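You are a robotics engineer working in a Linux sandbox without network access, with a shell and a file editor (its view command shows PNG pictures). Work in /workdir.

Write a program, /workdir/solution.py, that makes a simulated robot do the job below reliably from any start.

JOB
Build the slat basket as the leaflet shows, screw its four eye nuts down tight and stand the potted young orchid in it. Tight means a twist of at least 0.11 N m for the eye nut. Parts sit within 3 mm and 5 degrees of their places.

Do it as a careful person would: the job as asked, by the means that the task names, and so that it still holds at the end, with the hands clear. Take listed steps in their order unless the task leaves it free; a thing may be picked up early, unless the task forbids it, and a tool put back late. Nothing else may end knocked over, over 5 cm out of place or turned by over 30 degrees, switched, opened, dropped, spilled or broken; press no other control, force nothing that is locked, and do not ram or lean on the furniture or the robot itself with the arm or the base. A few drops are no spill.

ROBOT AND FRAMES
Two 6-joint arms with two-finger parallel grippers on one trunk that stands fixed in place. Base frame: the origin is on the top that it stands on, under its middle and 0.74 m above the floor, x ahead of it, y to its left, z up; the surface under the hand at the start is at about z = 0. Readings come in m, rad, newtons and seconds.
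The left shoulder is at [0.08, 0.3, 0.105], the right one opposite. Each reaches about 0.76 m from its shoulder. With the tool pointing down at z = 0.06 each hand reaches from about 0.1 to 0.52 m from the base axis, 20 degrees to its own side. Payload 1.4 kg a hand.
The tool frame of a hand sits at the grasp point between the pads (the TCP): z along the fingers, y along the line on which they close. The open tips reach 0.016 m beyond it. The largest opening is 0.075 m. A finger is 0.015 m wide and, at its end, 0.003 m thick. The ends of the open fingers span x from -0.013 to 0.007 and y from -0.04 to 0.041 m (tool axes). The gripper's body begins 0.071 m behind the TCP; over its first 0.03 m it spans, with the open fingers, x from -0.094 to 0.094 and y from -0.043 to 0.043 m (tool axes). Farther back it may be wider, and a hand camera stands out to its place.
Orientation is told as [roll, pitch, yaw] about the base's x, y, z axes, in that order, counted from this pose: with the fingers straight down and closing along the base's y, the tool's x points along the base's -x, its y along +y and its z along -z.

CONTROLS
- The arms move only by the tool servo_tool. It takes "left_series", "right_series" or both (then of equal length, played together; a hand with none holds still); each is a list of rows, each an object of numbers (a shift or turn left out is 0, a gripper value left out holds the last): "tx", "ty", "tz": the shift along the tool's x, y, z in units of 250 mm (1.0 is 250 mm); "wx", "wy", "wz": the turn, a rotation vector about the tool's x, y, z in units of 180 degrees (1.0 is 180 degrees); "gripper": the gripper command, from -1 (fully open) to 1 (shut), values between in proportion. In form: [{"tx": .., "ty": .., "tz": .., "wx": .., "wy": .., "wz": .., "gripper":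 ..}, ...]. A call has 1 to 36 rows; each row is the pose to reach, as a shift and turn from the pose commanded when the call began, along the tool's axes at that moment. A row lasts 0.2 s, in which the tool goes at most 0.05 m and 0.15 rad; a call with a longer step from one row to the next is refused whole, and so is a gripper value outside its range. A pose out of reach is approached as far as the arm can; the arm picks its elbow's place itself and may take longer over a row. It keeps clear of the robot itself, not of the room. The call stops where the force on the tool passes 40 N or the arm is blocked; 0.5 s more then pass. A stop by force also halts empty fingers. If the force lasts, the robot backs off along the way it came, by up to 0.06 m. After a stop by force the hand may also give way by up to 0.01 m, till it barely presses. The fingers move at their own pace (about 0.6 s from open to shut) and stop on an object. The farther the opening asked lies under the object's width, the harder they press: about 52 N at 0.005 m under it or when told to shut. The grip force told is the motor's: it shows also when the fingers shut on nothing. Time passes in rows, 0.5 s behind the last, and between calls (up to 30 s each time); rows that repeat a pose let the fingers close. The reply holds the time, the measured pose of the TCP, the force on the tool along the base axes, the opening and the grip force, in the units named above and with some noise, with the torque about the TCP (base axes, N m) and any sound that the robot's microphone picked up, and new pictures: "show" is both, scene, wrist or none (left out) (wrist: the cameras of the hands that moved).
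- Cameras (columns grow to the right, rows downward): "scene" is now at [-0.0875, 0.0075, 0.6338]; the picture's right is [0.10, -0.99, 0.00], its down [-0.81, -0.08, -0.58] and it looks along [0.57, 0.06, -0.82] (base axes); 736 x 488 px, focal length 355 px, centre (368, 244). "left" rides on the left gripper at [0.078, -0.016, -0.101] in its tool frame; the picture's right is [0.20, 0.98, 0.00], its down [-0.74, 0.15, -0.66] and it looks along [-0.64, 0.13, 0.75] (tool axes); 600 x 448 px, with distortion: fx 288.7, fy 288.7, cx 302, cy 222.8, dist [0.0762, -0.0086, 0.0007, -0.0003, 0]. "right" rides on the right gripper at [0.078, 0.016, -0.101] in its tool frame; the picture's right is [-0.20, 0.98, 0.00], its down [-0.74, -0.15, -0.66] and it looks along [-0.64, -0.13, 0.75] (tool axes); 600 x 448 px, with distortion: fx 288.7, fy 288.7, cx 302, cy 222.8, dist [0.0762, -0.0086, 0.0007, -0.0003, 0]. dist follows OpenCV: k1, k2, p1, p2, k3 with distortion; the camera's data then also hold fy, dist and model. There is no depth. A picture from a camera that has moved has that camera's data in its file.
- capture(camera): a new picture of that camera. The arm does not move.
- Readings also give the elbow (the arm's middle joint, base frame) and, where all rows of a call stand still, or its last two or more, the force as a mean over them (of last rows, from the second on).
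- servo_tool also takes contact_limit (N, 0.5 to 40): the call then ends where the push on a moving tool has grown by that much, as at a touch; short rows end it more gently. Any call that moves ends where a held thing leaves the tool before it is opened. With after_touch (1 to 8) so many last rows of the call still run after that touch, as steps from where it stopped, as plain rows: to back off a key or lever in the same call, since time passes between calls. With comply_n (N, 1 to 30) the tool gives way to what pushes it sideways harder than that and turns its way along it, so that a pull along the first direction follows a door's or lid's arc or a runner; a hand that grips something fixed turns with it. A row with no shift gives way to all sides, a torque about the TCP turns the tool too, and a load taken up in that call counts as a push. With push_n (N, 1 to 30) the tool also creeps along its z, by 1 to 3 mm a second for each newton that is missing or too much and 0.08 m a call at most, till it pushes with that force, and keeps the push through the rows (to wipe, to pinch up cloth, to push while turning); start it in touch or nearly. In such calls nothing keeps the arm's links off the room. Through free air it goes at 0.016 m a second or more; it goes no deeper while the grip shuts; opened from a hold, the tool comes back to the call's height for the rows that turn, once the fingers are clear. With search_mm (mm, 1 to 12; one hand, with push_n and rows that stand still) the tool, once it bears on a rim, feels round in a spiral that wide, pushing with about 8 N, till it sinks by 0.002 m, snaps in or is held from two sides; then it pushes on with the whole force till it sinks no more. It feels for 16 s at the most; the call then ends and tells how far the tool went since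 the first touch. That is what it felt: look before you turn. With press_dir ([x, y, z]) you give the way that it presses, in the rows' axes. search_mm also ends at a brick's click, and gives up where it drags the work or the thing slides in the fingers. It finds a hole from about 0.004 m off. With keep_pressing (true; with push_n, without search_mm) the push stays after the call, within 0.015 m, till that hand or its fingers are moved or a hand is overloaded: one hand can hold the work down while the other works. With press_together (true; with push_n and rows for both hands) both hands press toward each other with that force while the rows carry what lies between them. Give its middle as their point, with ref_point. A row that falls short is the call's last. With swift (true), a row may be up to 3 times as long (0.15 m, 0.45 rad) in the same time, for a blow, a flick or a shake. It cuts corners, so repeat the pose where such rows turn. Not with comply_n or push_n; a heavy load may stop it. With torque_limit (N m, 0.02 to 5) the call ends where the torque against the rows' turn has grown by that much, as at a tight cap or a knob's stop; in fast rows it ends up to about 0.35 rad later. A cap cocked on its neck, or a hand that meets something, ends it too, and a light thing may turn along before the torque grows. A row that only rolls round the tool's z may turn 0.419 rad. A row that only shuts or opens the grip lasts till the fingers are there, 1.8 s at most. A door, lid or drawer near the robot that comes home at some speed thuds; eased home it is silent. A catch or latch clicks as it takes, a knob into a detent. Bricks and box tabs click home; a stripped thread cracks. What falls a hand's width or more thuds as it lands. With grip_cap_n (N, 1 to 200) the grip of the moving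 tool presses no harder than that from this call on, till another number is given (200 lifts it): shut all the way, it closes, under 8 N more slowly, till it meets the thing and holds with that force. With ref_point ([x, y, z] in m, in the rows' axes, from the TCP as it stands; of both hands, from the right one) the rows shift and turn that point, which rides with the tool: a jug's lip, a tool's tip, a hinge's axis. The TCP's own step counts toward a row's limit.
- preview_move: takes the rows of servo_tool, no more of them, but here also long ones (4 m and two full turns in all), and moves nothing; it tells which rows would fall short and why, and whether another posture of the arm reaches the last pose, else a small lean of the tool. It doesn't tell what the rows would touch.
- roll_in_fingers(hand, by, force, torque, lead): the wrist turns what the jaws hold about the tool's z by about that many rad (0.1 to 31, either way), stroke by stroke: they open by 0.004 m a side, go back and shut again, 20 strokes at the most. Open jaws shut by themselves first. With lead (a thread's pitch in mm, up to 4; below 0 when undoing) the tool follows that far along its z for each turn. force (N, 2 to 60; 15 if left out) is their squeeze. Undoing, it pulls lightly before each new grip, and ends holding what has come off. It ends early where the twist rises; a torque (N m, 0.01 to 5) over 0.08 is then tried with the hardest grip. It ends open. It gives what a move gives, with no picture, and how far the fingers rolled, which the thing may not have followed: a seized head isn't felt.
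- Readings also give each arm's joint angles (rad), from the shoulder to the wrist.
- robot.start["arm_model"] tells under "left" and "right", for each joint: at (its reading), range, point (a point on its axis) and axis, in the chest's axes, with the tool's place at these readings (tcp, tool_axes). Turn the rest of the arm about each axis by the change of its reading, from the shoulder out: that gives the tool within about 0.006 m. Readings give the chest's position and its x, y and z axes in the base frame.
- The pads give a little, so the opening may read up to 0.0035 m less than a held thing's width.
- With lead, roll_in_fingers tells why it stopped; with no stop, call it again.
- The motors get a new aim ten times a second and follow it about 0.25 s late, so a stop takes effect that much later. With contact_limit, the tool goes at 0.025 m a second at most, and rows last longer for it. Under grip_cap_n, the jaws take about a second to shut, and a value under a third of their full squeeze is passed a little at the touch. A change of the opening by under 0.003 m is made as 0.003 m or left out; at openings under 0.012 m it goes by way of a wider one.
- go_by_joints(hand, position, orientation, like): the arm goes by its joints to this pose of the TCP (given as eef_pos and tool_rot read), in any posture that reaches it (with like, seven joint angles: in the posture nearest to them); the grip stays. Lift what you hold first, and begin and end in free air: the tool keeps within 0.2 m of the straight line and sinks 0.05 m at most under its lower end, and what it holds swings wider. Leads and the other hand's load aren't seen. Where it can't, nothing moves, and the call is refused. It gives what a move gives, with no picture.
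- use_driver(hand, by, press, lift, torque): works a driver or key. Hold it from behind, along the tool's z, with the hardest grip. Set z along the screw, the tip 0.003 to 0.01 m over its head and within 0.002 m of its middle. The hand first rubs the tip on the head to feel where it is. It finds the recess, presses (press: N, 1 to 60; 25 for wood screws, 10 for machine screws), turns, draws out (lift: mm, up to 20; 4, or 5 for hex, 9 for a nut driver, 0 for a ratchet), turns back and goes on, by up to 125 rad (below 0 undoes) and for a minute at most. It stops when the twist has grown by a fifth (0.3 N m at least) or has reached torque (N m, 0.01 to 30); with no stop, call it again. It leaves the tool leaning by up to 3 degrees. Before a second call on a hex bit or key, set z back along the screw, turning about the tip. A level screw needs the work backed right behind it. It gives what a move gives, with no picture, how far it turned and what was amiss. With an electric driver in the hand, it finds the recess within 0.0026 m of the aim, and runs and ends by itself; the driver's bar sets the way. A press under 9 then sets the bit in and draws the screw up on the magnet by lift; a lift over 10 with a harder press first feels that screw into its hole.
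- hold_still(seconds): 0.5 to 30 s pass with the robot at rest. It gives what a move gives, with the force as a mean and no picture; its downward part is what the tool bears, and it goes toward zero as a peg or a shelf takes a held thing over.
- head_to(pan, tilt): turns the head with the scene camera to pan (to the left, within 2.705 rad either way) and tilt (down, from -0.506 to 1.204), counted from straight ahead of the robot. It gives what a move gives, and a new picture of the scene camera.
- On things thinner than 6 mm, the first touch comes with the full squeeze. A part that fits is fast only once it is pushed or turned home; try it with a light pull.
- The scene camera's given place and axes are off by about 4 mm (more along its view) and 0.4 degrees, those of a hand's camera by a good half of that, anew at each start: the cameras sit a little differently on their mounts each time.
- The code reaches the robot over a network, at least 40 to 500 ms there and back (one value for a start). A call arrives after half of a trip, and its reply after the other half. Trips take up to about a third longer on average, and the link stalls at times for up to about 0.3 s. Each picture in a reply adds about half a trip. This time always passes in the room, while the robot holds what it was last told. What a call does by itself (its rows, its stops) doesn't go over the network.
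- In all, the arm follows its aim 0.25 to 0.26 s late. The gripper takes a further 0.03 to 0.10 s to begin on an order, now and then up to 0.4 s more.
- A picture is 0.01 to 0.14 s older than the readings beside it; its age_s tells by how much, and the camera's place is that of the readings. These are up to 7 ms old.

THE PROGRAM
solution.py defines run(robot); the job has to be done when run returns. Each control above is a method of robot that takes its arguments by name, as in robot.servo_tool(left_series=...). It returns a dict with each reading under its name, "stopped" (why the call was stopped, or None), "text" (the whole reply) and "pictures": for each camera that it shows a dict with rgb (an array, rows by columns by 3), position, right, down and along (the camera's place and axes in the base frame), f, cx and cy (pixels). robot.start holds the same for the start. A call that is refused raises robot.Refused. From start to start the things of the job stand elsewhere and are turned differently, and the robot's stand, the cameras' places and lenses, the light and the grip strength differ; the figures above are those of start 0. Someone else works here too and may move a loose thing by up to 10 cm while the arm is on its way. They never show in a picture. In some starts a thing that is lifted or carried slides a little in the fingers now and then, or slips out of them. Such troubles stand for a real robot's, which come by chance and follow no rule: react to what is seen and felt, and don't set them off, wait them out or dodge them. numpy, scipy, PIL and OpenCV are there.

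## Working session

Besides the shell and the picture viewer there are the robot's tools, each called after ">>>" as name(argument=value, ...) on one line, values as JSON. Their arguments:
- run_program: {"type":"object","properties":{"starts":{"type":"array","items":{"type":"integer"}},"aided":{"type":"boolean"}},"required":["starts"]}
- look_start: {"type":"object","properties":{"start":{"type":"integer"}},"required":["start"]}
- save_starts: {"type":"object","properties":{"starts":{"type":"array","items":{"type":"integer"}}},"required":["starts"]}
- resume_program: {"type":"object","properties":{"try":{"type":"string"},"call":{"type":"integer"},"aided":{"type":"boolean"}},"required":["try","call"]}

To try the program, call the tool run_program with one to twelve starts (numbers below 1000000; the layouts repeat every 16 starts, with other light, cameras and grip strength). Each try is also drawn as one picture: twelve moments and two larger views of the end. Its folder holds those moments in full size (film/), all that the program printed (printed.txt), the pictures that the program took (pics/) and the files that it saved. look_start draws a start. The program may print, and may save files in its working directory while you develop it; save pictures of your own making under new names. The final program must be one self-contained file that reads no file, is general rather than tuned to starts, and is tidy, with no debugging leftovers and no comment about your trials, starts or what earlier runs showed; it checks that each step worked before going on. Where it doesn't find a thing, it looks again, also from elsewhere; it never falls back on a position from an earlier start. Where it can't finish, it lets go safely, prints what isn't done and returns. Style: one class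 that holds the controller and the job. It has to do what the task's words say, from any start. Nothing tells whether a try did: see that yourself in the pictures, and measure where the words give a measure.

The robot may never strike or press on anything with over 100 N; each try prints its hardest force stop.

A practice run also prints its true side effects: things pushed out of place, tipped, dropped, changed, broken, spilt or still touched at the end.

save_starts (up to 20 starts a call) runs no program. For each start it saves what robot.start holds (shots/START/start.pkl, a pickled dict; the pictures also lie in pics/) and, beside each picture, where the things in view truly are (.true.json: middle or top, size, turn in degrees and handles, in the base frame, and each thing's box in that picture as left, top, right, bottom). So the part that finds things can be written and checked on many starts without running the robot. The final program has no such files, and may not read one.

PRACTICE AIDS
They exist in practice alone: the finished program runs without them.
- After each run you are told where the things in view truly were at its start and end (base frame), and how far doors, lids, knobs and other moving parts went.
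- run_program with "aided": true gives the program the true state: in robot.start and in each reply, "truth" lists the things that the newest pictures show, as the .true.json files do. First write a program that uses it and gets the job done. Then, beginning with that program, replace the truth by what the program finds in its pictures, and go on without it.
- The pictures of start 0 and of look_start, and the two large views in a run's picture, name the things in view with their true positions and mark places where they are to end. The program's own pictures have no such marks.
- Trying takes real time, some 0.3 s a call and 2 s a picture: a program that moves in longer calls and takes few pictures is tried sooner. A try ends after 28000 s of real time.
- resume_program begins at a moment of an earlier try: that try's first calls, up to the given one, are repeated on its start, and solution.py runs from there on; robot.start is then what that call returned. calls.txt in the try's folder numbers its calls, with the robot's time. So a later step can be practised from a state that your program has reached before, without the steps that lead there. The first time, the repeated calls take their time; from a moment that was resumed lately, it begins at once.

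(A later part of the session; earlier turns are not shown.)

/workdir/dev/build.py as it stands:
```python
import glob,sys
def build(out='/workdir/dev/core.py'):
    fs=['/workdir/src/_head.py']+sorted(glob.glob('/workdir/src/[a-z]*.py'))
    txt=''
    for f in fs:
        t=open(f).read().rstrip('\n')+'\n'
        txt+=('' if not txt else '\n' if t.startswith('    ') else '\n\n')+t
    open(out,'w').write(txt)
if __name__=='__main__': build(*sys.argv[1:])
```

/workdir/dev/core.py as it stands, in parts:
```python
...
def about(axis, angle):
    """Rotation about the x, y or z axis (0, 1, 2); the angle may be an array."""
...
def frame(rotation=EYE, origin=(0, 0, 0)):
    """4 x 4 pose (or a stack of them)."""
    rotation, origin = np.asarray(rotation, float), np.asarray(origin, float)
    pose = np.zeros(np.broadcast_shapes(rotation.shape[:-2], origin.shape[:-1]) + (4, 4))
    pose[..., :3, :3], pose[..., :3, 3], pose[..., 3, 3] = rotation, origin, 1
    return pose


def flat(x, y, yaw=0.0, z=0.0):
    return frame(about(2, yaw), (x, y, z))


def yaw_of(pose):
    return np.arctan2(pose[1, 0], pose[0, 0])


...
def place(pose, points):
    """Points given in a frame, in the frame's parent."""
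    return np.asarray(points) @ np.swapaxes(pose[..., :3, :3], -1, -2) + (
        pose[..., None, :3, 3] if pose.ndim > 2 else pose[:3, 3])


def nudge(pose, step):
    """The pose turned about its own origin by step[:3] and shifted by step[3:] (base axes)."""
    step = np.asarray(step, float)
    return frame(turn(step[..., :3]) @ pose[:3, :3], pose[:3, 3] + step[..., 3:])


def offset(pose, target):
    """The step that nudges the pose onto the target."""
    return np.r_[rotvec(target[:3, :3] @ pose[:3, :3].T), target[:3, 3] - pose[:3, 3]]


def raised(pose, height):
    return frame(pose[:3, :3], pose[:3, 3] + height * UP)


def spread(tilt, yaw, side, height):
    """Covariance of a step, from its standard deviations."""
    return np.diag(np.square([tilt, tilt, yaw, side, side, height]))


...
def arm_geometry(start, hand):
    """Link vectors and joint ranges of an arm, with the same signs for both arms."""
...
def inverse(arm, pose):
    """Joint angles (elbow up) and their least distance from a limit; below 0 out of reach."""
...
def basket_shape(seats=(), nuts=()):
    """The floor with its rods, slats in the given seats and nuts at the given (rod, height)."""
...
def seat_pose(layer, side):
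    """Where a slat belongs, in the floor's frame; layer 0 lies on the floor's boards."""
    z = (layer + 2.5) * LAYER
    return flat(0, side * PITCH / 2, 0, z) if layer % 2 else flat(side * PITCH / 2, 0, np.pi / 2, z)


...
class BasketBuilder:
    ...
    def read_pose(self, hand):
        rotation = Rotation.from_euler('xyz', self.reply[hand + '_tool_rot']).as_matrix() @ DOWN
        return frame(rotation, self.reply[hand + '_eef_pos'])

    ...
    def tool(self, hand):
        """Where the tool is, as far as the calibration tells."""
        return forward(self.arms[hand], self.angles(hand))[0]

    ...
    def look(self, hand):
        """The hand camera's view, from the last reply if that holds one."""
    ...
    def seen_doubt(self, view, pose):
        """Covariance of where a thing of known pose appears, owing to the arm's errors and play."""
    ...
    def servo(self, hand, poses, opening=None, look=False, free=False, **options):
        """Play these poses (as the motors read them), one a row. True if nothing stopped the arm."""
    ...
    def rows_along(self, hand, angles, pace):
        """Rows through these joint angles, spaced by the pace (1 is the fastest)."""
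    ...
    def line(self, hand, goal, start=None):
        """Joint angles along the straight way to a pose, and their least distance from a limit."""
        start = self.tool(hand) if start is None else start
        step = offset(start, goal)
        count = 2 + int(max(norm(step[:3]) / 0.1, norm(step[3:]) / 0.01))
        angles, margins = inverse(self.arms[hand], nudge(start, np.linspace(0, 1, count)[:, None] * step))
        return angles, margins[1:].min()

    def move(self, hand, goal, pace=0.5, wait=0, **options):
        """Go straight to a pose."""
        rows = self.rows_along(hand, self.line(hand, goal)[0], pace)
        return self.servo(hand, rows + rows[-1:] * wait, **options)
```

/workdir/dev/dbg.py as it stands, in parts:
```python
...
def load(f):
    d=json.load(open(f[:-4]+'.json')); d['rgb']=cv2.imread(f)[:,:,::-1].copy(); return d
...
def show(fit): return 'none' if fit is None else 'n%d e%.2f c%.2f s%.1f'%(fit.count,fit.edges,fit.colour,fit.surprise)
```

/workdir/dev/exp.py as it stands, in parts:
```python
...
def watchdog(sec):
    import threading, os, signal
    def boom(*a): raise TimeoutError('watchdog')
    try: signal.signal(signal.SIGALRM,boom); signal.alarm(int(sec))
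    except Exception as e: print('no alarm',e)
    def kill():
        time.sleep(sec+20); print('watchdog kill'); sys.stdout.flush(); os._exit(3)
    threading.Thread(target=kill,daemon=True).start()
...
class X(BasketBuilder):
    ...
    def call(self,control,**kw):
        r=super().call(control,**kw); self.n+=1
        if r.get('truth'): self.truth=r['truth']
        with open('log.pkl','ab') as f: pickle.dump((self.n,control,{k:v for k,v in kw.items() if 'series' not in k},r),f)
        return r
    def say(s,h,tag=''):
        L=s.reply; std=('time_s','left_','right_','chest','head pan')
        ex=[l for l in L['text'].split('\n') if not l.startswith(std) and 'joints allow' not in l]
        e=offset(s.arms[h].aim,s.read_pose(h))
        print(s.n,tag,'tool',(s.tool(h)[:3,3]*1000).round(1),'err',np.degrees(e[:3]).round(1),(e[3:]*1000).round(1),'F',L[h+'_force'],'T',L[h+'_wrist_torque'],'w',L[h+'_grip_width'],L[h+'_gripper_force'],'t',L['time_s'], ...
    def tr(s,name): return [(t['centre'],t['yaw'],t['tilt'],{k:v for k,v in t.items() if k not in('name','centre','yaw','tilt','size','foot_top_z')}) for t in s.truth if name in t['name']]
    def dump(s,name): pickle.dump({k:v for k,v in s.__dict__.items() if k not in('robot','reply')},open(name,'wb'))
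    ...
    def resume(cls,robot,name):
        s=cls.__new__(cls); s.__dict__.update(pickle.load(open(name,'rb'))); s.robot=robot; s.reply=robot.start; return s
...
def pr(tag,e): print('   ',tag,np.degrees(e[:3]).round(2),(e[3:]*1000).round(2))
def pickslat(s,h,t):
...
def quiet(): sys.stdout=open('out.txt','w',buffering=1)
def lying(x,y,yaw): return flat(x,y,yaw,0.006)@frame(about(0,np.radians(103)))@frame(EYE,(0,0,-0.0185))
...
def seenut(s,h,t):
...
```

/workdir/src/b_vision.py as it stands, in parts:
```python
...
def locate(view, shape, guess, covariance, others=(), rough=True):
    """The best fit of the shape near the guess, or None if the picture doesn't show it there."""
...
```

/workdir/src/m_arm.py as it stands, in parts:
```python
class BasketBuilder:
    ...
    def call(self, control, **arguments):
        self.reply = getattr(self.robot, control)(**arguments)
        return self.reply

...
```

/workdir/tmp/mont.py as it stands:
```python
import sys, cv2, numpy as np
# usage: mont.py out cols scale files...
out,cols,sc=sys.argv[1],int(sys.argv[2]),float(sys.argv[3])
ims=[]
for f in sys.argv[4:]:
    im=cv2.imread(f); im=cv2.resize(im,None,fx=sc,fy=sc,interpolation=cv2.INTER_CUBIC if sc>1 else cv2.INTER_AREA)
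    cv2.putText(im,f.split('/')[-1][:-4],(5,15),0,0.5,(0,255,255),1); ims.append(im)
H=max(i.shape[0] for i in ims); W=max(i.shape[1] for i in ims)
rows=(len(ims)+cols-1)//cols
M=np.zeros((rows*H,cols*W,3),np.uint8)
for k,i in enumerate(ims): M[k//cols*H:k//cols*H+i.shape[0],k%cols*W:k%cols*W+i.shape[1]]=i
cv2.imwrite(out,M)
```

View /workdir/shots/9/pics/000_scene.png

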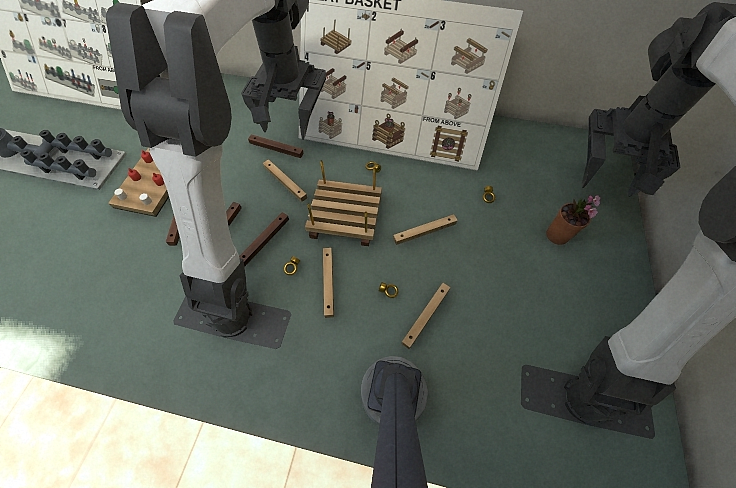

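```bash
cd /workdir; cat > solution.py <<'EOF'
import sys; sys.path.insert(0,'/workdir/dev')
from exp import *
def run(robot):
    watchdog(300); quiet()
    s=X.resume(robot,'/workdir/runs/009_start9/state53.pkl'); h='left'; arm=s.arms[h]
    T=json.load(open('/workdir/shots/9/pics/000_scene.true.json'))['things']
    def near(x,y): return min(T,key=lambda t:np.hypot(t['centre'][0]-x,t['centre'][1]-y))
    N,G=seenut(s,h,near(0.172,0.04)); s.dump('state%d.pkl'%s.n); print(s.tr('nut'))
    print('G',G,'N',N)
    G=G@frame(EYE,(-0.001,0,-0.013))
    s.move(h,G,pace=0.2,wait=1); s.say(h,'down')
    s.servo(h,[arm.aim]*8,opening=0,grip_cap_n=3,look=True); s.say(h,'shut'); print(s.tr('nut'))
    s.move(h,raised(G,0.04),pace=0.3,look=True,wait=3); s.say(h,'up'); print(s.tr('nut'))
    s.servo(h,[arm.aim]*8,opening=0,grip_cap_n=2,look=True); s.say(h,'2N'); print(s.tr('nut'))
    s.servo(h,[arm.aim]*8,opening=0,grip_cap_n=1,look=True); s.say(h,'1N'); print(s.tr('nut'))
    s.servo(h,[arm.aim]*20,opening=0,grip_cap_n=1,look=True); s.say(h,'1N'); print(s.tr('nut'))
EOF
```

```text
(no output)
```

>>> resume_program(try="009_start9", call=53, aided=true)

```text
start 9: the program ran to its end; ended at 142 s after 8 calls; force stops 0; side effects: eye nut is still touched; picture: runs/011_start9/film.png
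truly, at the start (base frame, m): slat basket floor middle [0.318, 0.162, 0.049], turned -86.0 degrees; dark slat middle [0.222, 0.396, 0.008], turned -9.0 degrees; dark slat middle [0.222, 0.302, 0.008], turned 159.0 degrees; pale slat middle [0.315, -0.005, 0.008], turned -56.0 degrees; pale slat middle [0.163, 0.153, 0.008], turned 17.0 degrees; dark slat middle [0.463, 0.366, 0.008], turned 82.0 degrees; dark slat middle [0.236, 0.49, 0.008], turned 13.0 degrees; pale slat middle [0.372, 0.312, 0.008], turned -123.0 degrees; pale slat middle [0.14, -0.033, 0.008], turned 156.0 degrees; potted young orchid middle [0.366, -0.266, 0.06], turned -27.0 degrees; eye nut middle [0.455, 0.134, 0.006], turned 154.0 degrees; eye nut middle [0.177, 0.229, 0.006], turned -105.0 degrees; eye nut middle [0.431, -0.125, 0.006], turned -80.0 degrees; eye nut middle [0.172, 0.04, 0.006], turned -5.0 degrees; slat basket leaflet middle [0.597, 0.113, 0.133], turned -91.0 degrees; blue mister middle [0.403, 0.562, 0.042], turned -90.0 degrees
truly, at the end (base frame, m): slat basket floor middle [0.318, 0.16, 0.049], turned -87.0 degrees; dark slat middle [0.222, 0.302, 0.008], turned 159.0 degrees; pale slat middle [0.266, 0.157, 0.053], turned -87.0 degrees; pale slat middle [0.163, 0.153, 0.008], turned 17.0 degrees; dark slat middle [0.321, 0.109, 0.038], turned 3.0 degrees; dark slat middle [0.316, 0.212, 0.038], turned 3.0 degrees; pale slat middle [0.14, -0.033, 0.008], turned 156.0 degrees; potted young orchid middle [0.366, -0.266, 0.06], turned -27.0 degrees; eye nut middle [0.177, 0.229, 0.006], turned -105.0 degrees; eye nut middle [0.431, -0.125, 0.006], turned -80.0 degrees; eye nut middle [0.169, 0.039, 0.042], turned -10.0 degrees; slat basket leaflet middle [0.597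, 0.113, 0.133], turned -91.0 degrees
```

```bash
cd /workdir; cat runs/011_start9/out.txt | cut -c1-400; ls runs/011_start9/pics runs/011_start9/film; python3 tmp/mont.py tmp/o.png 2 1 $(ls runs/011_start9/pics/*left.png | tail -6)
```

```text
    nut n131 e0.79 c0.99 s0.7 [ 0.16  0.23 -0.86] [-0.13 -2.59 -0.25]
[([0.177, 0.229, 0.006], -105.0, 103, {}), ([0.431, -0.125, 0.006], -80.0, 103, {}), ([0.172, 0.04, 0.006], -5.0, 103, {})]
G [[ 0.1022  0.9948  0.      0.1711]
 [ 0.9948 -0.1022  0.      0.0329]
 [ 0.      0.     -1.      0.0046]
 [ 0.      0.      0.      1.    ]] N [[ 0.9948 -0.019  -0.1005  0.1734]
 [-0.1022 -0.2264 -0.9687  0.0554]
 [-0.0043  0.9738 -0.2272  0.0099]
 [ 0.      0.      0.      1.    ]]
56 down tool [169.6  32.9  19.5] err [-0.1  0.   0.3] [-1.4  1.   1.8] F [-0.3, 0.0, -0.1] T [0.01, 0.05, -0.01] w 0.05 0.0 t 125.2 
57 shut tool [170.1  33.3  19.1] err [0.1 0.2 0.1] [-0.9  1.4  1.4] F [-0.7, -0.3, 2.4] T [0.0, -0.02, 0.01] w 0.0259 5.1 t 129.2 
[([0.177, 0.229, 0.006], -105.0, 103, {}), ([0.431, -0.125, 0.006], -80.0, 103, {}), ([0.169, 0.041, 0.006], -10.0, 103, {})]
58 up tool [170.4  32.   55. ] err [ 0.1  0.2 -0. ] [-0.6  0.2 -2.6] F [-0.5, 0.4, -0.2] T [0.02, 0.0, 0.03] w 0.0259 4.9 t 131.5 
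[([0.177, 0.229, 0.006], -105.0, 103, {}), ([0.431, -0.125, 0.006], -80.0, 103, {}), ([0.169, 0.039, 0.042], -9.0, 103, {})]
59 2N tool [170.4  31.9  55.1] err [ 0.1  0.2 -0. ] [-0.6  0.1 -2.5] F [-0.6, -0.6, -1.1] T [-0.01, 0.0, 0.01] w 0.0259 4.7 t 134.1 
[([0.177, 0.229, 0.006], -105.0, 103, {}), ([0.431, -0.125, 0.006], -80.0, 103, {}), ([0.169, 0.039, 0.042], -9.0, 103, {})]
60 1N tool [170.4  31.8  55.2] err [ 0.1  0.2 -0. ] [-0.6 -0.  -2.4] F [-0.1, -0.8, -1.1] T [-0.03, 0.01, 0.03] w 0.0259 5.1 t 136.8 
[([0.177, 0.229, 0.006], -105.0, 103, {}), ([0.431, -0.125, 0.006], -80.0, 103, {}), ([0.169, 0.039, 0.042], -10.0, 103, {})]
61 1N tool [170.5  31.7  55.3] err [ 0.1  0.2 -0. ] [-0.5 -0.1 -2.3] F [0.5, -0.8, -0.3] T [-0.04, 0.01, 0.03] w 0.0259 5.1 t 141.9 
[([0.177, 0.229, 0.006], -105.0, 103, {}), ([0.431, -0.125, 0.006], -80.0, 103, {}), ([0.169, 0.039, 0.042], -10.0, 103, {})]
runs/011_start9/film:
00_117s.png
01_117s.png
02_125s.png
03_125s.png
04_125s.png
05_134s.png
06_134s.png
07_142s.png
08_142s.png
09_142s.png
10_142s.png
11_142s.png

runs/011_start9/pics:
074_left.json
074_left.png
076_left.json
076_left.png
079_left.json
079_left.png
080_left.json
080_left.png
081_left.json
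081_left.png
083_left.json
083_left.png
084_left.json
084_left.png
```

View /workdir/tmp/o.png

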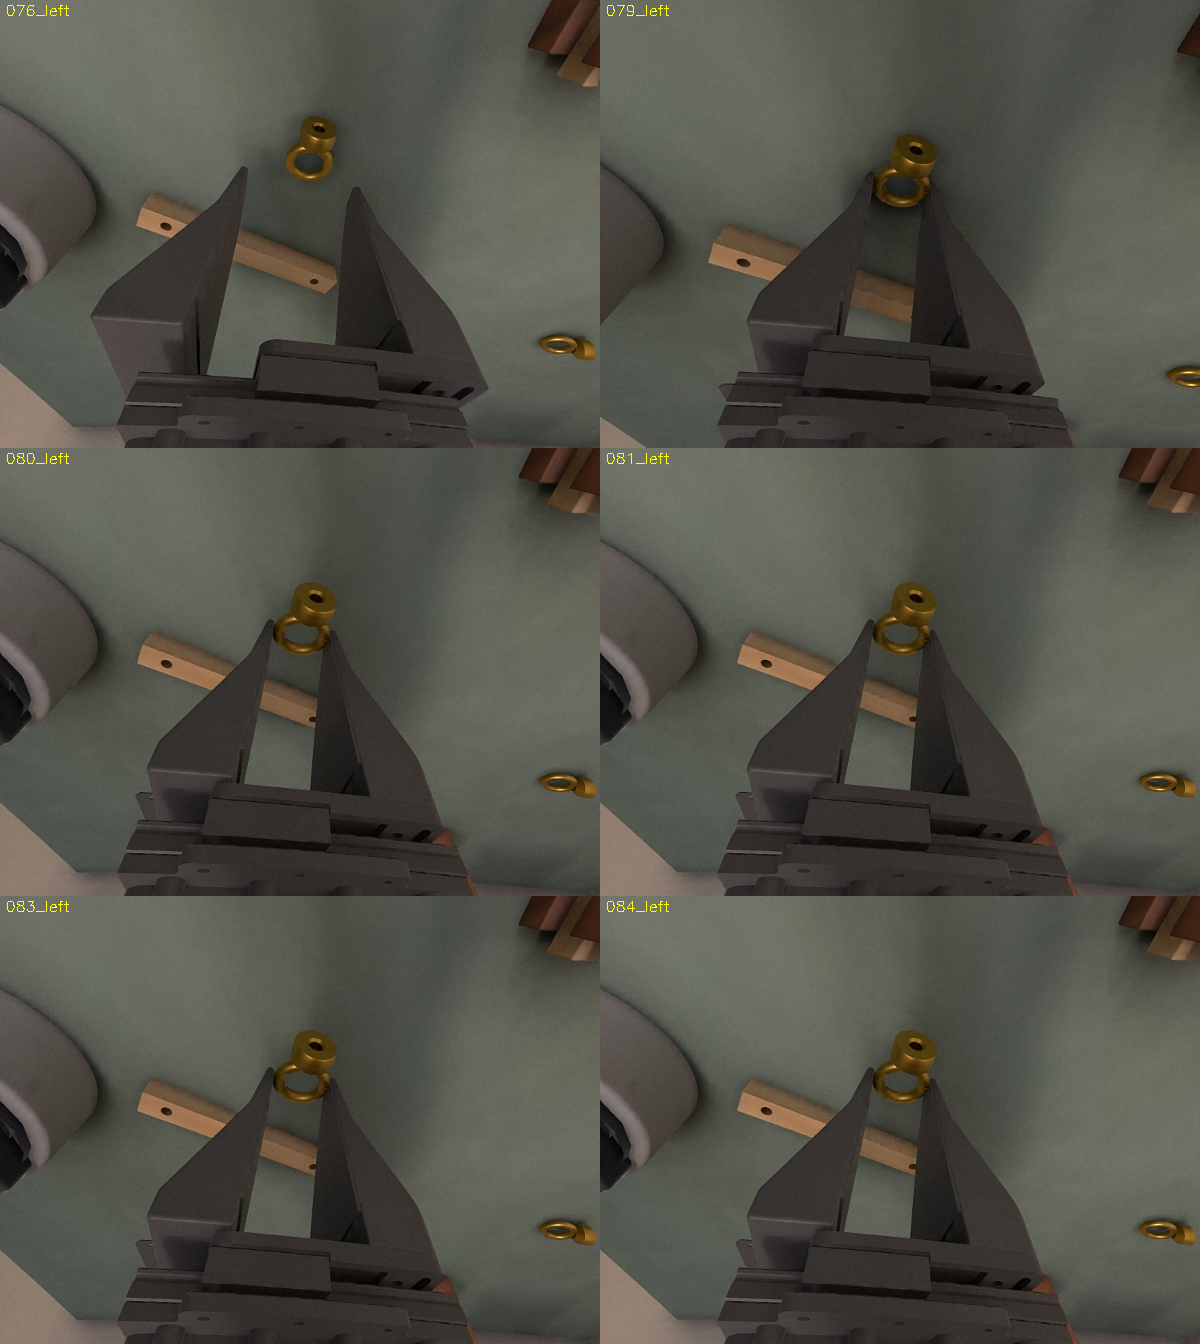

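```bash
cd /workdir
cat >> dev/exp.py <<'EOF'
def settle(s,h,goal,within=0.0006,tries=5,look=False,verbose=True):
    arm=s.arms[h]
    for k in range(tries):
        miss=offset(s.tool(h),goal)
        if verbose: pr('  miss',miss)
        if norm(miss[3:5])<within and abs(miss[5])<2*within and norm(miss[:3])<0.008: return True
        s.servo(h,[nudge(arm.aim,miss)]*1)
    return False
def glide(s,h,goal,pace,wait=0,**kw):
    arm=s.arms[h]; trim=offset(s.read_pose(h),arm.aim); aim=arm.aim
    arm.aim=s.read_pose(h); rows=s.rows_along(h,s.line(h,goal)[0],pace); arm.aim=aim
    rows=[nudge(r,trim) for r in rows]
    return s.servo(h,rows+rows[-1:]*wait,**kw)
def placeslat2(s,h,sh,held,layer,side):
    arm=s.arms[h]; B=s.basket.pose; bs=basket_shape(s.basket.seats)
    seat=max([seat_pose(layer,side),seat_pose(layer,side)@flat(0,0,np.pi)],key=lambda S:-abs(inverse(arm,B@S@inv(held))[0][5]))
    over=lambda z: frame(seat[:3,:3],(*seat[:2,3],z+0.0075))
    s.move(h,B@over(0.110)@inv(held),pace=1,free=True)
    def see():
        nonlocal held,B
        v=s.look(h)
        f=locate(v,sh,v.tool@held,spread(0.01,0.01,0.001,0.001),rough=False); held=inv(v.tool)@f.pose
        g=locate(v,bs,B,s.seen_doubt(v,B)+spread(0,0.005,0.001,0),others=[(sh,f.pose)],rough=False); pr('basket '+show(g),offset(B,g.pose)); B=g.pose
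        print('    holes off',(place(inv(B)@f.pose,[[-0.052,0,-0.0075],[0.052,0,-0.0075]])-place(seat,[[-0.052,0,0],[0.052,0,0]])*[1,1,0]).round(4).ravel()*1000)
    for attempt in range(4):
        s.move(h,B@over(0.102)@inv(held),pace=0.3,look=True,wait=1); s.say(h,'over'); see()
        settle(s,h,B@over(0.100)@inv(held)); see()
        settle(s,h,B@over(0.100)@inv(held))
        ok=glide(s,h,B@over(0.086)@inv(held),pace=0.1,contact_limit=8,look=True); s.say(h,'on'); see()
        if ok: break
    else: raise RuntimeError('no')
    ok=s.move(h,B@over(seat[2,3]-0.0075+0.001)@inv(held),pace=0.2,contact_limit=10,look=True); s.say(h,'down')
    s.servo(h,[arm.aim]*3,opening=0.03); s.say(h,'open')
    s.move(h,B@over(0.115)@inv(held),pace=0.6,look=True); s.say(h,'up'); print(s.tr('floor'),[t for t in s.tr(' slat') if t[0][2]>0.02])
    s.basket.seats.append((layer,side)); s.basket.pose=flat(*B[:2,3],yaw_of(B))
def pickslat2(s,h,xy):
    for k in range(3):
        s.call('capture',camera='scene')
        T=[t for t in s.truth if t['name'].endswith(' slat') and t['centre'][2]<0.012]
        name=getattr(s,'want')
        T=[t for t in T if name in t['name']]
        t=min(T,key=lambda t:np.hypot(t['centre'][0]-xy[0],t['centre'][1]-xy[1])) if T else None
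        if t is None or (k==0 and np.hypot(t['centre'][0]-xy[0],t['centre'][1]-xy[1])>0.03):
            t=min(json.load(open('/workdir/shots/9/pics/000_scene.true.json'))['things'],key=lambda t:np.hypot(t['centre'][0]-xy[0],t['centre'][1]-xy[1]))
        print('pick',t['centre'],t['yaw'])
        try: return pickslat(s,h,t)
        except AttributeError: print('missed'); s.move(h,raised(s.tool(h),0.125-s.tool(h)[2,3]),opening=0.04,look=True); xy=min([t for t in s.truth if name+' slat' in t['name'] and t['centre'][2]<0.012],key=lambda t:np.hypot(t['centre'][0]-xy[0],t['centre'][1]-xy[1]))['centre']; s.miss=xy
EOF
cat > solution.py <<'EOF'
import sys; sys.path.insert(0,'/workdir/dev')
from exp import *
def run(robot):
    watchdog(600); quiet()
    s=X.resume(robot,'/workdir/runs/009_start9/state53.pkl'); h='left'; arm=s.arms[h]
    T=json.load(open('/workdir/shots/9/pics/000_scene.true.json'))['things']
    def near(T,x,y): return min(T,key=lambda t:np.hypot(t['centre'][0]-x,t['centre'][1]-y))
    for xy,layer,side in[((0.222,0.302),2,-1),((0.222,0.396),2,1),((0.163,0.153),3,1),((0.14,-0.033),3,-1)]:
        t=near(T,*xy)
        for k in range(3):
            try: sh,held=pickslat(s,h,t); break
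            except AttributeError:
                print('missed'); s.move(h,raised(s.tool(h),0.135-s.tool(h)[2,3]),opening=0.04,look=True,wait=1)
                t=near([u for u in s.truth if u['name']==t['name'] and u['centre'][2]<0.012],*xy); print(t)
        placeslat2(s,h,sh,held,layer,side); s.dump('state%d.pkl'%s.n)
EOF
```

```text
(no output)
```

>>> resume_program(try="009_start9", call=53, aided=true)

```text
start 9: the program crashed; ended at 148 s after 18 calls; force stops 0; side effects: slat is still touched; picture: runs/012_start9/film.png
truly, at the start (base frame, m): slat basket floor middle [0.318, 0.162, 0.049], turned -86.0 degrees; dark slat middle [0.222, 0.396, 0.008], turned -9.0 degrees; dark slat middle [0.222, 0.302, 0.008], turned 159.0 degrees; pale slat middle [0.315, -0.005, 0.008], turned -56.0 degrees; pale slat middle [0.163, 0.153, 0.008], turned 17.0 degrees; dark slat middle [0.463, 0.366, 0.008], turned 82.0 degrees; dark slat middle [0.236, 0.49, 0.008], turned 13.0 degrees; pale slat middle [0.372, 0.312, 0.008], turned -123.0 degrees; pale slat middle [0.14, -0.033, 0.008], turned 156.0 degrees; potted young orchid middle [0.366, -0.266, 0.06], turned -27.0 degrees; eye nut middle [0.455, 0.134, 0.006], turned 154.0 degrees; eye nut middle [0.177, 0.229, 0.006], turned -105.0 degrees; eye nut middle [0.431, -0.125, 0.006], turned -80.0 degrees; eye nut middle [0.172, 0.04, 0.006], turned -5.0 degrees; slat basket leaflet middle [0.597, 0.113, 0.133], turned -91.0 degrees; blue mister middle [0.403, 0.562, 0.042], turned -90.0 degrees
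truly, at the end (base frame, m): slat basket floor middle [0.318, 0.16, 0.049], turned -87.0 degrees; dark slat middle [0.222, 0.396, 0.008], turned -9.0 degrees; dark slat middle [0.314, 0.212, 0.107], turned -177.0 degrees; pale slat middle [0.266, 0.157, 0.053], turned -87.0 degrees; pale slat middle [0.163, 0.153, 0.008], turned 17.0 degrees; dark slat middle [0.321, 0.109, 0.038], turned 3.0 degrees; dark slat middle [0.316, 0.212, 0.038], turned 3.0 degrees; pale slat middle [0.369, 0.163, 0.053], turned 93.0 degrees; pale slat middle [0.14, -0.033, 0.008], turned 156.0 degrees; potted young orchid middle [0.366, -0.266, 0.06], turned -27.0 degrees; eye nut middle [0.455, 0.134, 0.006], turned 154.0 degrees; eye nut middle [0.177, 0.229, 0.006], turned -105.0 degrees; eye nut middle [0.431, -0.125, 0.006], turned -80.0 degrees; eye nut middle [0.172, 0.04, 0.006], turned -5.0 degrees; slat basket leaflet middle [0.597, 0.113, 0.133], turned -91.0 degrees; blue mister middle [0.403, 0.562, 0.042], turned -90.0 degrees
Traceback (most recent call last):
  File "solution.py", line 15, in run
    placeslat2(s,h,sh,held,layer,side); s.dump('state%d.pkl'%s.n)
    ~~~~~~~~~~^^^^^^^^^^^^^^^^^^^^^^^^
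  File "/workdir/dev/exp.py", line 117, in placeslat2
    settle(s,h,B@over(0.100)@inv(held)); see()
                                         ~~~^^
  File "/workdir/dev/exp.py", line 111, in see
    v=s.look(h)
  File "/workdir/dev/core.py", line 538, in look
    finger = (FINGER + [0, self.opening(hand) / 2, 0]) * [1, side, 1]
                           ~~~~~~~~~~~~^^^^^^
  File "/workdir/dev/core.py", line 518, in opening
    return self.reply[hand + '_grip_width']
           ~~~~~~~~~~^^^^^^^^^^^^^^^^^^^^^^
KeyError: 'left_grip_width'
```

```bash
cd /workdir; cat $(ls -d runs/* | tail -1)/out.txt | cut -c1-260
```

```text
n59 e0.97 c0.95 s1.3
    slat [ 0.03  0.1  -1.35] [ 2.85  1.1  -0.13]
56 down tool [226.4 302.9  20.4] err [-0.3  0.3  0.4] [-0.3  0.5  1.6] F [-0.2, -0.2, -0.1] T [0.01, 0.04, -0.01] w 0.04 0.0 t 125.7 
57 shut tool [225.4 303.   20.3] err [-0.3  0.2  0.3] [-1.3  0.6  1.5] F [-0.8, -0.1, 1.1] T [-0.02, -0.11, -0.02] w 0.0151 53.1 t 127.6 
58 up tool [225.2 302.2 122.7] err [0. 0. 0.] [0. 0. 0.] F [-1.2, 0.7, -0.3] T [0.0, 0.01, -0.02] w 0.0 41.3 t 129.3 ['stopped in row 4 (left hand): the held thing left the tool; the commanded pose is now the measured one']
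none
missed
{'name': 'dark slat', 'centre': [0.222, 0.301, 0.008], 'size': [0.134, 0.016, 0.015], 'yaw': 159.0, 'tilt': 0, 'foot_top_z': [0.0, 0.015]}
n59 e0.97 c0.94 s1.2
    slat [ 0.03  0.09 -1.17] [ 2.7   1.52 -0.1 ]
62 down tool [227.6 302.   19.5] err [-0.1 -0.1  0.2] [1.  0.2 0.6] F [-0.7, -0.1, -0.2] T [0.0, 0.02, -0.02] w 0.04 0.2 t 135.9 
63 shut tool [227.4 301.9  19. ] err [-0.1 -0.   0.3] [0.8 0.1 0.1] F [-0.2, 0.7, -0.1] T [0.0, -0.01, -0.01] w 0.0151 52.8 t 137.7 
64 up tool [229.  300.4 125. ] err [-0.  -0.   0.1] [ 1.6 -0.9  0.7] F [0.5, -0.6, -0.8] T [0.01, -0.02, -0.01] w 0.0151 53.4 t 139.4 
n35 e0.83 c0.91 s0.6
    held [0.19 0.85 0.04] [ 0.33 -0.58 -1.01]
66 over tool [320.8 213.1 120.2] err [0.  0.1 0.1] [ 1.  -1.3  0.2] F [0.8, 0.0, -0.3] T [-0.01, 0.01, 0.0] w 0.0151 53.1 t 142.8 
    basket n287 e0.95 c0.93 s8.6 [ 0.16 -0.24 -0.74] [-0.68 -1.9  -0.85]
    holes off [ -0.    1.9 103.3  -1.6   1.9 102.7]
      miss [ 0.18 -0.3  -0.88] [-1.7  -0.9  -2.72]
      miss [ 0.15  0.04 -0.08] [ 0.65 -0.2  -0.16]
      miss [ 0.15  0.04 -0.08] [ 0.85 -0.    1.24]
      miss [-0.24 -0.04 -0.02] [ 0.94  0.32 -0.58]
      miss [-0.14  0.02 -0.02] [ 0.25 -0.29 -0.68]
```

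```bash
cd /workdir; python3 - <<'EOF'
import re
p='src/m_arm.py'; t=open(p).read()
t=t.replace("""        self.reply = getattr(self.robot, control)(**arguments)
""","""        self.reply = {**self.reply, 'pictures': {}, **getattr(self.robot, control)(**arguments)}
""")
open(p,'w').write(t)
EOF
python3 dev/build.py
```

```text
(no output)
```

>>> resume_program(try="009_start9", call=53, aided=true)

```text
start 9: the program ran to its end; ended at 233 s after 68 calls; force stops 0; side effects: none; picture: runs/013_start9/film.png
truly, at the start (base frame, m): slat basket floor middle [0.318, 0.162, 0.049], turned -86.0 degrees; dark slat middle [0.222, 0.396, 0.008], turned -9.0 degrees; dark slat middle [0.222, 0.302, 0.008], turned 159.0 degrees; pale slat middle [0.315, -0.005, 0.008], turned -56.0 degrees; pale slat middle [0.163, 0.153, 0.008], turned 17.0 degrees; dark slat middle [0.463, 0.366, 0.008], turned 82.0 degrees; dark slat middle [0.236, 0.49, 0.008], turned 13.0 degrees; pale slat middle [0.372, 0.312, 0.008], turned -123.0 degrees; pale slat middle [0.14, -0.033, 0.008], turned 156.0 degrees; potted young orchid middle [0.366, -0.266, 0.06], turned -27.0 degrees; eye nut middle [0.455, 0.134, 0.006], turned 154.0 degrees; eye nut middle [0.177, 0.229, 0.006], turned -105.0 degrees; eye nut middle [0.431, -0.125, 0.006], turned -80.0 degrees; eye nut middle [0.172, 0.04, 0.006], turned -5.0 degrees; slat basket leaflet middle [0.597, 0.113, 0.133], turned -91.0 degrees; blue mister middle [0.403, 0.562, 0.042], turned -90.0 degrees
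truly, at the end (base frame, m): slat basket floor middle [0.318, 0.161, 0.049], turned -87.0 degrees; dark slat middle [0.321, 0.109, 0.068], turned 3.0 degrees; dark slat middle [0.315, 0.213, 0.068], turned -177.0 degrees; pale slat middle [0.266, 0.157, 0.053], turned -86.0 degrees; pale slat middle [0.369, 0.164, 0.083], turned -87.0 degrees; dark slat middle [0.321, 0.109, 0.038], turned 3.0 degrees; dark slat middle [0.315, 0.212, 0.038], turned 3.0 degrees; pale slat middle [0.369, 0.163, 0.053], turned 93.0 degrees; pale slat middle [0.266, 0.157, 0.083], turned 93.0 degrees; potted young orchid middle [0.366, -0.266, 0.06], turned -27.0 degrees; eye nut middle [0.455, 0.134, 0.006], turned 154.0 degrees; eye nut middle [0.177, 0.229, 0.006], turned -105.0 degrees; eye nut middle [0.431, -0.125, 0.006], turned -80.0 degrees; eye nut middle [0.172, 0.04, 0.006], turned -5.0 degrees; slat basket leaflet middle [0.597, 0.113, 0.133], turned -91.0 degrees; blue mister middle [0.351, 0.562, 0.042], turned -90.0 degrees
```

```bash
cd /workdir; cat $(ls -d runs/* | tail -1)/out.txt | cut -c1-230 | tail -n +18
```

```text
      miss [-0.19 -0.33 -0.11] [-0.71  0.53 -0.52]
      miss [-0.19 -0.33 -0.11] [-1.12 -0.28 -0.53]
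      miss [0.12 0.14 0.23] [ 1.07 -0.31  0.15]
      miss [0.   0.14 0.23] [ 0.27 -0.09  0.24]
69 on tool [319.1 213.  105.1] err [ 0.2 -0.1 -0.1] [1.2 1.1 2. ] F [0.9, 0.5, -0.1] T [0.01, 0.02, 0.03] w 0.0151 53.2 t 143.4 
    basket n285 e0.93 c0.90 s0.5 [ 0.05 -0.07  0.24] [ 0.77  0.61 -0.08]
    holes off [ 0.  -0.1 87.3  0.3 -0.1 87.3]
70 down tool [319.  214.3  81.3] err [-0.2 -0.2  0.1] [-0.4  0.9  2.3] F [-1.4, -0.3, -0.7] T [-0.06, -0.06, -0.04] w 0.0151 53.1 t 145.6 
71 open tool [318.9 214.3  81.4] err [-0.1 -0.1  0. ] [-0.5  0.9  2.4] F [0.1, 0.7, -1.0] T [-0.01, -0.01, 0.04] w 0.03 0.1 t 147.4 
72 up tool [319.5 213.9 132.7] err [-0.1 -0.1 -0.1] [ 0.5  0.9 -0.3] F [-0.5, 0.7, -0.6] T [0.01, -0.02, -0.05] w 0.03 0.0 t 148.9 
[([0.318, 0.161, 0.049], -87.0, 0, {})] [([0.315, 0.213, 0.068], -177.0, 0, {}), ([0.266, 0.157, 0.053], -86.0, 0, {}), ([0.322, 0.109, 0.038], 4.0, 0, {}), ([0.315, 0.212, 0.038], 3.0, 0, {}), ([0.369, 0.163, 0.053], 93.0, 0, {})
n59 e0.80 c0.93 s7.4
    slat [ 0.06 -0.09 -1.1 ] [4.48 9.13 1.37]
75 down tool [229.8 405.3  21.2] err [-0.   0.2  0.3] [1.3 0.6 0.9] F [0.4, -0.3, 0.7] T [0.0, -0.02, 0.0] w 0.04 0.1 t 154.6 
76 shut tool [229.6 404.9  20.5] err [-0.   0.2 -0.1] [1.1 0.2 0.2] F [0.2, -0.8, 0.0] T [0.0, -0.01, 0.0] w 0.0 40.7 t 156.5 
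77 up tool [229.5 404.9 125.3] err [-0.   0.2 -0.1] [ 0.9  0.2 -0. ] F [0.2, 0.1, -0.2] T [0.0, 0.0, 0.02] w 0.0 40.6 t 158.2 
none
missed
{'name': 'dark slat', 'centre': [0.237, 0.475, 0.008], 'size': [0.134, 0.016, 0.015], 'yaw': -11.0, 'tilt': 0, 'foot_top_z': [0.0, 0.015]}
n59 e0.95 c0.94 s2.2
    slat [ 0.03  0.01 -1.29] [5.19 0.97 0.59]
81 down tool [245.1 474.   21.5] err [ 0.1 -0.1 -0. ] [ 1.  -1.5  1.9] F [0.2, 1.1, 0.5] T [-0.01, -0.03, 0.01] w 0.04 0.0 t 164.9 
82 shut tool [245.  474.   21.2] err [ 0.1 -0.1 -0. ] [ 0.9 -1.5  1.6] F [0.6, -0.2, 1.9] T [-0.02, -0.1, 0.0] w 0.0151 53.1 t 166.8 
83 up tool [245.6 474.6 125.6] err [0.  0.  0.1] [ 1.3 -0.9  0.9] F [-0.1, 0.2, -1.3] T [0.06, -0.02, 0.03] w 0.0151 53.2 t 168.4 
n34 e0.88 c0.89 s1.9
    held [ 0.07  1.26 -0.26] [ 1.96 -0.56  0.16]
85 over tool [326.9 111.5 123.4] err [-0.2  0.2 -0.4] [0.  1.6 2.2] F [0.9, 0.6, 0.1] T [-0.03, -0.01, -0.02] w 0.0151 53.6 t 172.8 
    basket n330 e0.78 c0.92 s7.0 [-0.36  0.15 -0.39] [-0.59 -0.41  0.34]
    holes off [ -1.5   0.5 104.   -1.5   0.5 103.8]
      miss [-0.18 -0.15 -0.03] [-0.5  -1.34 -3.77]
      miss [-0.18 -0.15 -0.03] [-0.29  0.6   0.93]
      miss [ 0.2   0.39 -0.15] [-0.1   0.5   1.29]
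      miss [-0.17 -0.15 -0.09] [ 0.41  0.39 -0.37]
    basket n308 e0.77 c0.91 s2.0 [-0.15  0.05 -0.07] [-0.48 -0.13 -0.46]
    holes off [  0.8  -0.1 101.    0.7  -0.1 100.5]
      miss [-0.24 -0.19 -0.15] [-0.17  0.52 -0.58]
90 on tool [325.9 109.5 106.6] err [-0.1 -0.2  0.2] [ 0.2 -0.5  1.5] F [1.2, -0.1, -0.9] T [-0.01, 0.01, 0.01] w 0.0151 53.1 t 178.9 
    basket n300 e0.76 c0.88 s1.1 [-0.13 -0.05  0.06] [0.78 0.29 0.33]
    holes off [ 1.5 -0.3 86.7  1.1 -0.3 87.1]
91 down tool [326.  108.7  82.7] err [-0.1 -0.4  0.2] [-0.4 -1.7  1.8] F [0.2, -0.9, -0.3] T [-0.01, 0.0, 0.01] w 0.0151 53.2 t 181.1 
92 open tool [326.4 108.9  81.9] err [-0.2 -0.1  0.3] [ 0.  -1.5  1. ] F [0.0, 0.4, -1.0] T [0.01, -0.01, 0.0] w 0.03 0.1 t 183.0 
93 up tool [324.9 110.5 136.3] err [-0.1  0.2  0.3] [-1.6 -0.6  1.4] F [-1.2, -0.1, -0.8] T [0.04, 0.0, -0.03] w 0.03 0.1 t 184.5 
[([0.318, 0.161, 0.049], -87.0, 0, {})] [([0.321, 0.109, 0.068], 3.0, 0, {}), ([0.315, 0.213, 0.068], -177.0, 0, {}), ([0.266, 0.157, 0.053], -86.0, 0, {}), ([0.322, 0.109, 0.038], 3.0, 0, {}), ([0.315, 0.212, 0.038], 3.0, 0, {}),
n59 e1.00 c0.94 s0.5
    slat [ 0.    0.04 -0.63] [ 2.31  0.72 -0.05]
96 down tool [167.9 152.3  20. ] err [-0.1 -0.2  0.1] [ 0.7 -1.9  1. ] F [-0.6, 0.0, 0.6] T [0.02, -0.01, 0.0] w 0.04 0.0 t 190.0 
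97 shut tool [167.6 152.3  19.3] err [-0.1 -0.2  0.1] [ 0.4 -1.9  0.3] F [-0.1, 0.1, 0.0] T [0.0, 0.02, 0.04] w 0.0149 52.6 t 191.9 
98 up tool [167.7 152.7 123.6] err [ 0.  -0.1  0.1] [ 0.4 -1.4 -0.3] F [-0.1, 0.5, -0.5] T [0.01, -0.01, -0.01] w 0.0149 52.8 t 193.6 
n33 e0.91 c0.82 s2.2
    held [-0.4   0.82 -0.1 ] [ 0.4  -0.43 -1.  ]
100 over tool [373.6 161.6 119.9] err [0.1 0.1 0.3] [ 0.7  0.8 -0.1] F [0.9, 0.3, 0.3] T [0.0, -0.02, 0.01] w 0.0149 54.0 t 199.1 
    basket n248 e0.89 c0.88 s9.1 [-0.08  0.15  0.5 ] [-0.66  1.27  1.4 ]
    holes off [  1.8   0.1 101.3   1.8  -0.3 100.8]
      miss [-0.39 -0.03  0.16] [-1.01  1.05 -0.62]
      miss [-0.11 -0.01  0.05] [ 0.28  0.11 -0.32]
    basket n242 e0.89 c0.87 s0.2 [-0.04  0.03  0.11] [0.34 0.37 0.09]
    holes off [  1.1  -1.5 100.7   1.1  -1.9 100.5]
      miss [-0.24 -0.03  0.17] [ 0.69  0.66 -0.31]
      miss [ 0.04 -0.13  0.06] [-0.21 -0.06  0.41]
104 on tool [372.7 162.5 105.3] err [0.  0.1 0. ] [ 0.3  0.  -0.2] F [1.5, -0.2, -0.6] T [0.02, 0.0, -0.04] w 0.0149 52.7 t 204.2 
    basket n243 e0.88 c0.88 s0.4 [ 0.03  0.08 -0.19] [-0.53 -0.76  0.11]
    holes off [ 0.3 -0.8 86.4  0.2 -0.9 86.9]
105 down tool [372.6 162.1  96.1] err [-0.1 -0.2 -0.1] [ 0.1 -0.1  0.8] F [0.1, -0.3, 0.0] T [0.03, -0.02, -0.02] w 0.0149 52.8 t 205.8 
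106 open tool [371.6 162.4  95.1] err [-0.  -0.2 -0.1] [-0.9  0.2 -0.2] F [1.0, 0.4, 0.4] T [0.04, 0.0, 0.01] w 0.03 0.2 t 207.8 
107 up tool [372.6 161.4 134.2] err [-0.1 -0.3 -0.2] [-0.1 -0.8 -0.1] F [-1.0, 0.6, -0.4] T [0.0, -0.02, 0.01] w 0.03 0.1 t 209.1 
[([0.318, 0.161, 0.049], -87.0, 0, {})] [([0.321, 0.109, 0.068], 3.0, 0, {}), ([0.315, 0.213, 0.068], -177.0, 0, {}), ([0.266, 0.157, 0.053], -86.0, 0, {}), ([0.369, 0.164, 0.083], -86.0, 0, {}), ([0.322, 0.109, 0.038], 4.0, 0, {}
n59 e1.00 c0.95 s6.0
    slat [-0.13 -0.07 -0.41] [-0.   -0.43  2.77]
110 down tool [141.7 -34.7  22.8] err [-0.1  0.2  0.1] [-0.1 -0.5  1.1] F [0.0, -0.6, -0.4] T [0.02, -0.01, 0.0] w 0.04 0.1 t 215.5 
111 shut tool [141.6 -34.5  22.6] err [-0.1  0.1  0.1] [-0.2 -0.3  0.9] F [0.6, -0.8, -0.3] T [-0.03, 0.0, 0.01] w 0.0151 52.8 t 217.4 
112 up tool [144.1 -34.6 127.3] err [-0.1  0.1  0.2] [ 2.1 -0.3  0.5] F [0.9, 1.7, -0.6] T [-0.01, -0.01, 0.0] w 0.0151 52.2 t 219.1 
n34 e0.85 c0.92 s0.8
    held [ 0.    0.56 -0.05] [-0.02 -0.43 -0.57]
114 over tool [269.1 160.  121.8] err [-0.1 -0.2  0.3] [1.  2.6 1.4] F [-0.3, -0.8, -1.2] T [0.01, -0.01, -0.01] w 0.0151 53.3 t 223.4 
    basket n298 e0.89 c0.91 s3.9 [-0.31 -0.12 -0.07] [ 0.87 -0.58 -0.24]
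    holes off [ -2.   -0.8 104.3  -2.   -0.3 103.7]
      miss [-0.42  0.   -0.36] [-0.38 -2.41 -3.62]
      miss [-0.03  0.03  0.28] [0.83 0.34 1.18]
      miss [-0.13 -0.21  0.06] [0.03 0.53 0.41]
    basket n300 e0.89 c0.90 s1.0 [-0.15 -0.08 -0.21] [-0.19 -0.58  0.29]
    holes off [  1.   -1.2 100.    1.   -1.   99.8]
      miss [-0.24 -0.32 -0.17] [-0.32  0.34  0.49]
118 on tool [268.8 156.4 106.3] err [ 0.1 -0.2  0.1] [0.5 0.9 1.7] F [-0.2, 1.2, -0.4] T [-0.07, -0.05, 0.02] w 0.0151 52.9 t 228.3 
    basket n287 e0.89 c0.95 s0.3 [-0.    0.01 -0.21] [-0.25 -0.91 -0.14]
    holes off [ 1.1 -0.6 88.1  1.1 -0.2 88.2]
119 down tool [268.6 156.7  95.8] err [ 0.  -0.2  0.1] [0.5 0.1 1.5] F [0.0, -0.6, 0.5] T [0.0, -0.02, 0.02] w 0.0151 53.1 t 230.0 
120 open tool [268.  157.2  95.5] err [-0.1 -0.3  0.1] [-0.1  0.6  1.2] F [0.5, -0.5, -0.3] T [0.01, 0.01, 0.0] w 0.03 0.1 t 231.9 
121 up tool [267.2 157.2 132.7] err [ 0.  -0.2 -0. ] [-0.9  0.3 -0.6] F [0.6, -0.4, -1.1] T [0.0, -0.02, -0.02] w 0.03 0.0 t 233.1 
[([0.318, 0.161, 0.049], -87.0, 0, {})] [([0.321, 0.109, 0.068], 3.0, 0, {}), ([0.315, 0.213, 0.068], -177.0, 0, {}), ([0.266, 0.157, 0.053], -86.0, 0, {}), ([0.369, 0.164, 0.083], -87.0, 0, {}), ([0.321, 0.109, 0.038], 3.0, 0, {}
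```

```bash
cd /workdir
cat > tmp/a.py <<'EOF'
import sys; sys.path.insert(0,'/workdir/dev')
from exp import *
st=pickle.load(open('/workdir/shots/9/start.pkl','rb')); arm=arm_geometry(st,'left')
print(arm.limits, arm.links, arm.tool, arm.base)
def grip(N,flip,ang):
    # tool in the nut's frame: closing along nut x, tool z at 'ang' from the nut's -z
    return N@frame(about(0,ang)@about(2,flip*np.pi/2)@DOWN,(0,0,EYE_HEIGHT))
for r in (0.15,0.2,0.25,0.3,0.35,0.4,0.45,0.5,0.55,0.6):
    row=''
    for yaw in range(0,360,15):
        N=lying(0.06+r,0.3,np.radians(yaw)); m=[]
        for flip in(1,-1):
            G=grip(N,flip,np.radians(-63)); m.append(min(inverse(arm,G)[1],inverse(arm,raised(G,0.04))[1]))
        row+=' %s%s'%('A' if m[0]>0.08 else '.','B' if m[1]>0.08 else '.')
    print('pick r %.2f'%r,row)
print(G[:3,2],G[:3,0],N[:3,2])
for r in (0.15,0.2,0.25,0.3,0.35,0.4,0.45,0.5,0.55,0.6):
    row=''
    for yaw in range(0,360,15):
        N=flat(0.06+r,0.3,np.radians(yaw))@frame(about(0,np.radians(15))); m=[]
        for flip in(1,-1):
            G=grip(N,flip,np.radians(-63)); m.append(min(inverse(arm,G)[1],inverse(arm,raised(G,0.04))[1]))
        row+=' %s%s'%('A' if m[0]>0.08 else '.','B' if m[1]>0.08 else '.')
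    print('stand r %.2f'%r,row)
print(G[:3,2],G[:3,0],N[:3,2])
EOF
python3 tmp/a.py
```

```text
[[-3.0194  2.5831]
 [-1.5359  2.0595]
 [ 0.0349  3.0543]
 [-1.5359  1.5359]
 [-1.5359  1.5359]
 [-2.0595  2.0595]] [[ 0.02   -0.      0.1049]
 [ 0.     -0.      0.264 ]
 [-0.06    0.      0.245 ]
 [ 0.0001  0.      0.074 ]] [0.044  0.     0.1662] [0.0599 0.3001 0.    ]
pick r 0.15  .B .B .B .B .B .B .B .B .B .B .B .B .B AB AB AB A. A. A. A. A. AB AB AB
pick r 0.20  .B .B .B .B .. .. .. .. .. .B .B .B .B AB AB AB A. A. A. A. A. AB AB AB
pick r 0.25  AB .B .B .. .. .. .. .. .. .. .B .B AB AB AB AB A. A. A. A. A. AB AB AB
pick r 0.30  AB .B .. .. .. .. .. .. .. .. .. .B AB AB AB AB A. A. A. A. A. AB AB AB
pick r 0.35  AB .B .. .. .. .. .. .. .. .. .. .B AB AB AB A. A. A. A. A. A. A. AB AB
pick r 0.40  AB .. .. .. .. .. .. .. .. .. .. .. AB AB AB A. A. A. A. A. A. A. AB AB
pick r 0.45  AB .. .. .. .. .. .. .. .. .. .. .. AB AB AB A. A. A. A. A. A. A. AB AB
pick r 0.50  .. .. .. .. .. .. .. .. .. .. .. .. .. AB AB A. A. A. A. A. A. A. AB AB
pick r 0.55  .. .. .. .. .. .. .. .. .. .. .. .. .. .. AB A. A. A. A. A. A. A. AB ..
pick r 0.60  .. .. .. .. .. .. .. .. .. .. .. .. .. .. .. .. A. A. A. A. A. .. .. ..
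[ 0.1664  0.6209 -0.766 ] [0.1983 0.7399 0.6428] [-0.2522 -0.9412 -0.225 ]
stand r 0.15  A. A. AB AB .B .B .B .B .B AB AB A. A. A. A. .. .. .. .. .. .. .. A. A.
stand r 0.20  A. AB AB AB .B .B .B .B .B AB AB AB A. A. .. .. .. .. .. .. .. .. .. A.
stand r 0.25  A. AB AB AB .B .B .B .B .B AB AB AB A. A. .. .. .. .. .. .. .. .. .. A.
stand r 0.30  A. AB AB .B .B .B .B .B .B .B AB AB A. .. .. .. .. .. .. .. .. .. .. ..
stand r 0.35  AB AB AB .B .B .B .B .B .B .B AB AB AB .. .. .. .. .. .. .. .. .. .. ..
stand r 0.40  AB AB AB .B .B .B .B .B .B .B AB AB AB .. .. .. .. .. .. .. .. .. .. ..
stand r 0.45  .. AB AB .B .B .B .B .B .B .B AB AB .. .. .. .. .. .. .. .. .. .. .. ..
stand r 0.50  .. AB AB .B .B .B .B .B .B .B AB AB .. .. .. .. .. .. .. .. .. .. .. ..
stand r 0.55  .. .. AB .B .B .B .B .B .B .B AB .. .. .. .. .. .. .. .. .. .. .. .. ..
stand r 0.60  .. .. .. .B .B .B .B .B .B .B .. .. .. .. .. .. .. .. .. .. .. .. .. ..
[-0.1923 -0.7178 -0.6691] [ 0.1732  0.6463 -0.7431] [-0.067  -0.25    0.9659]
```

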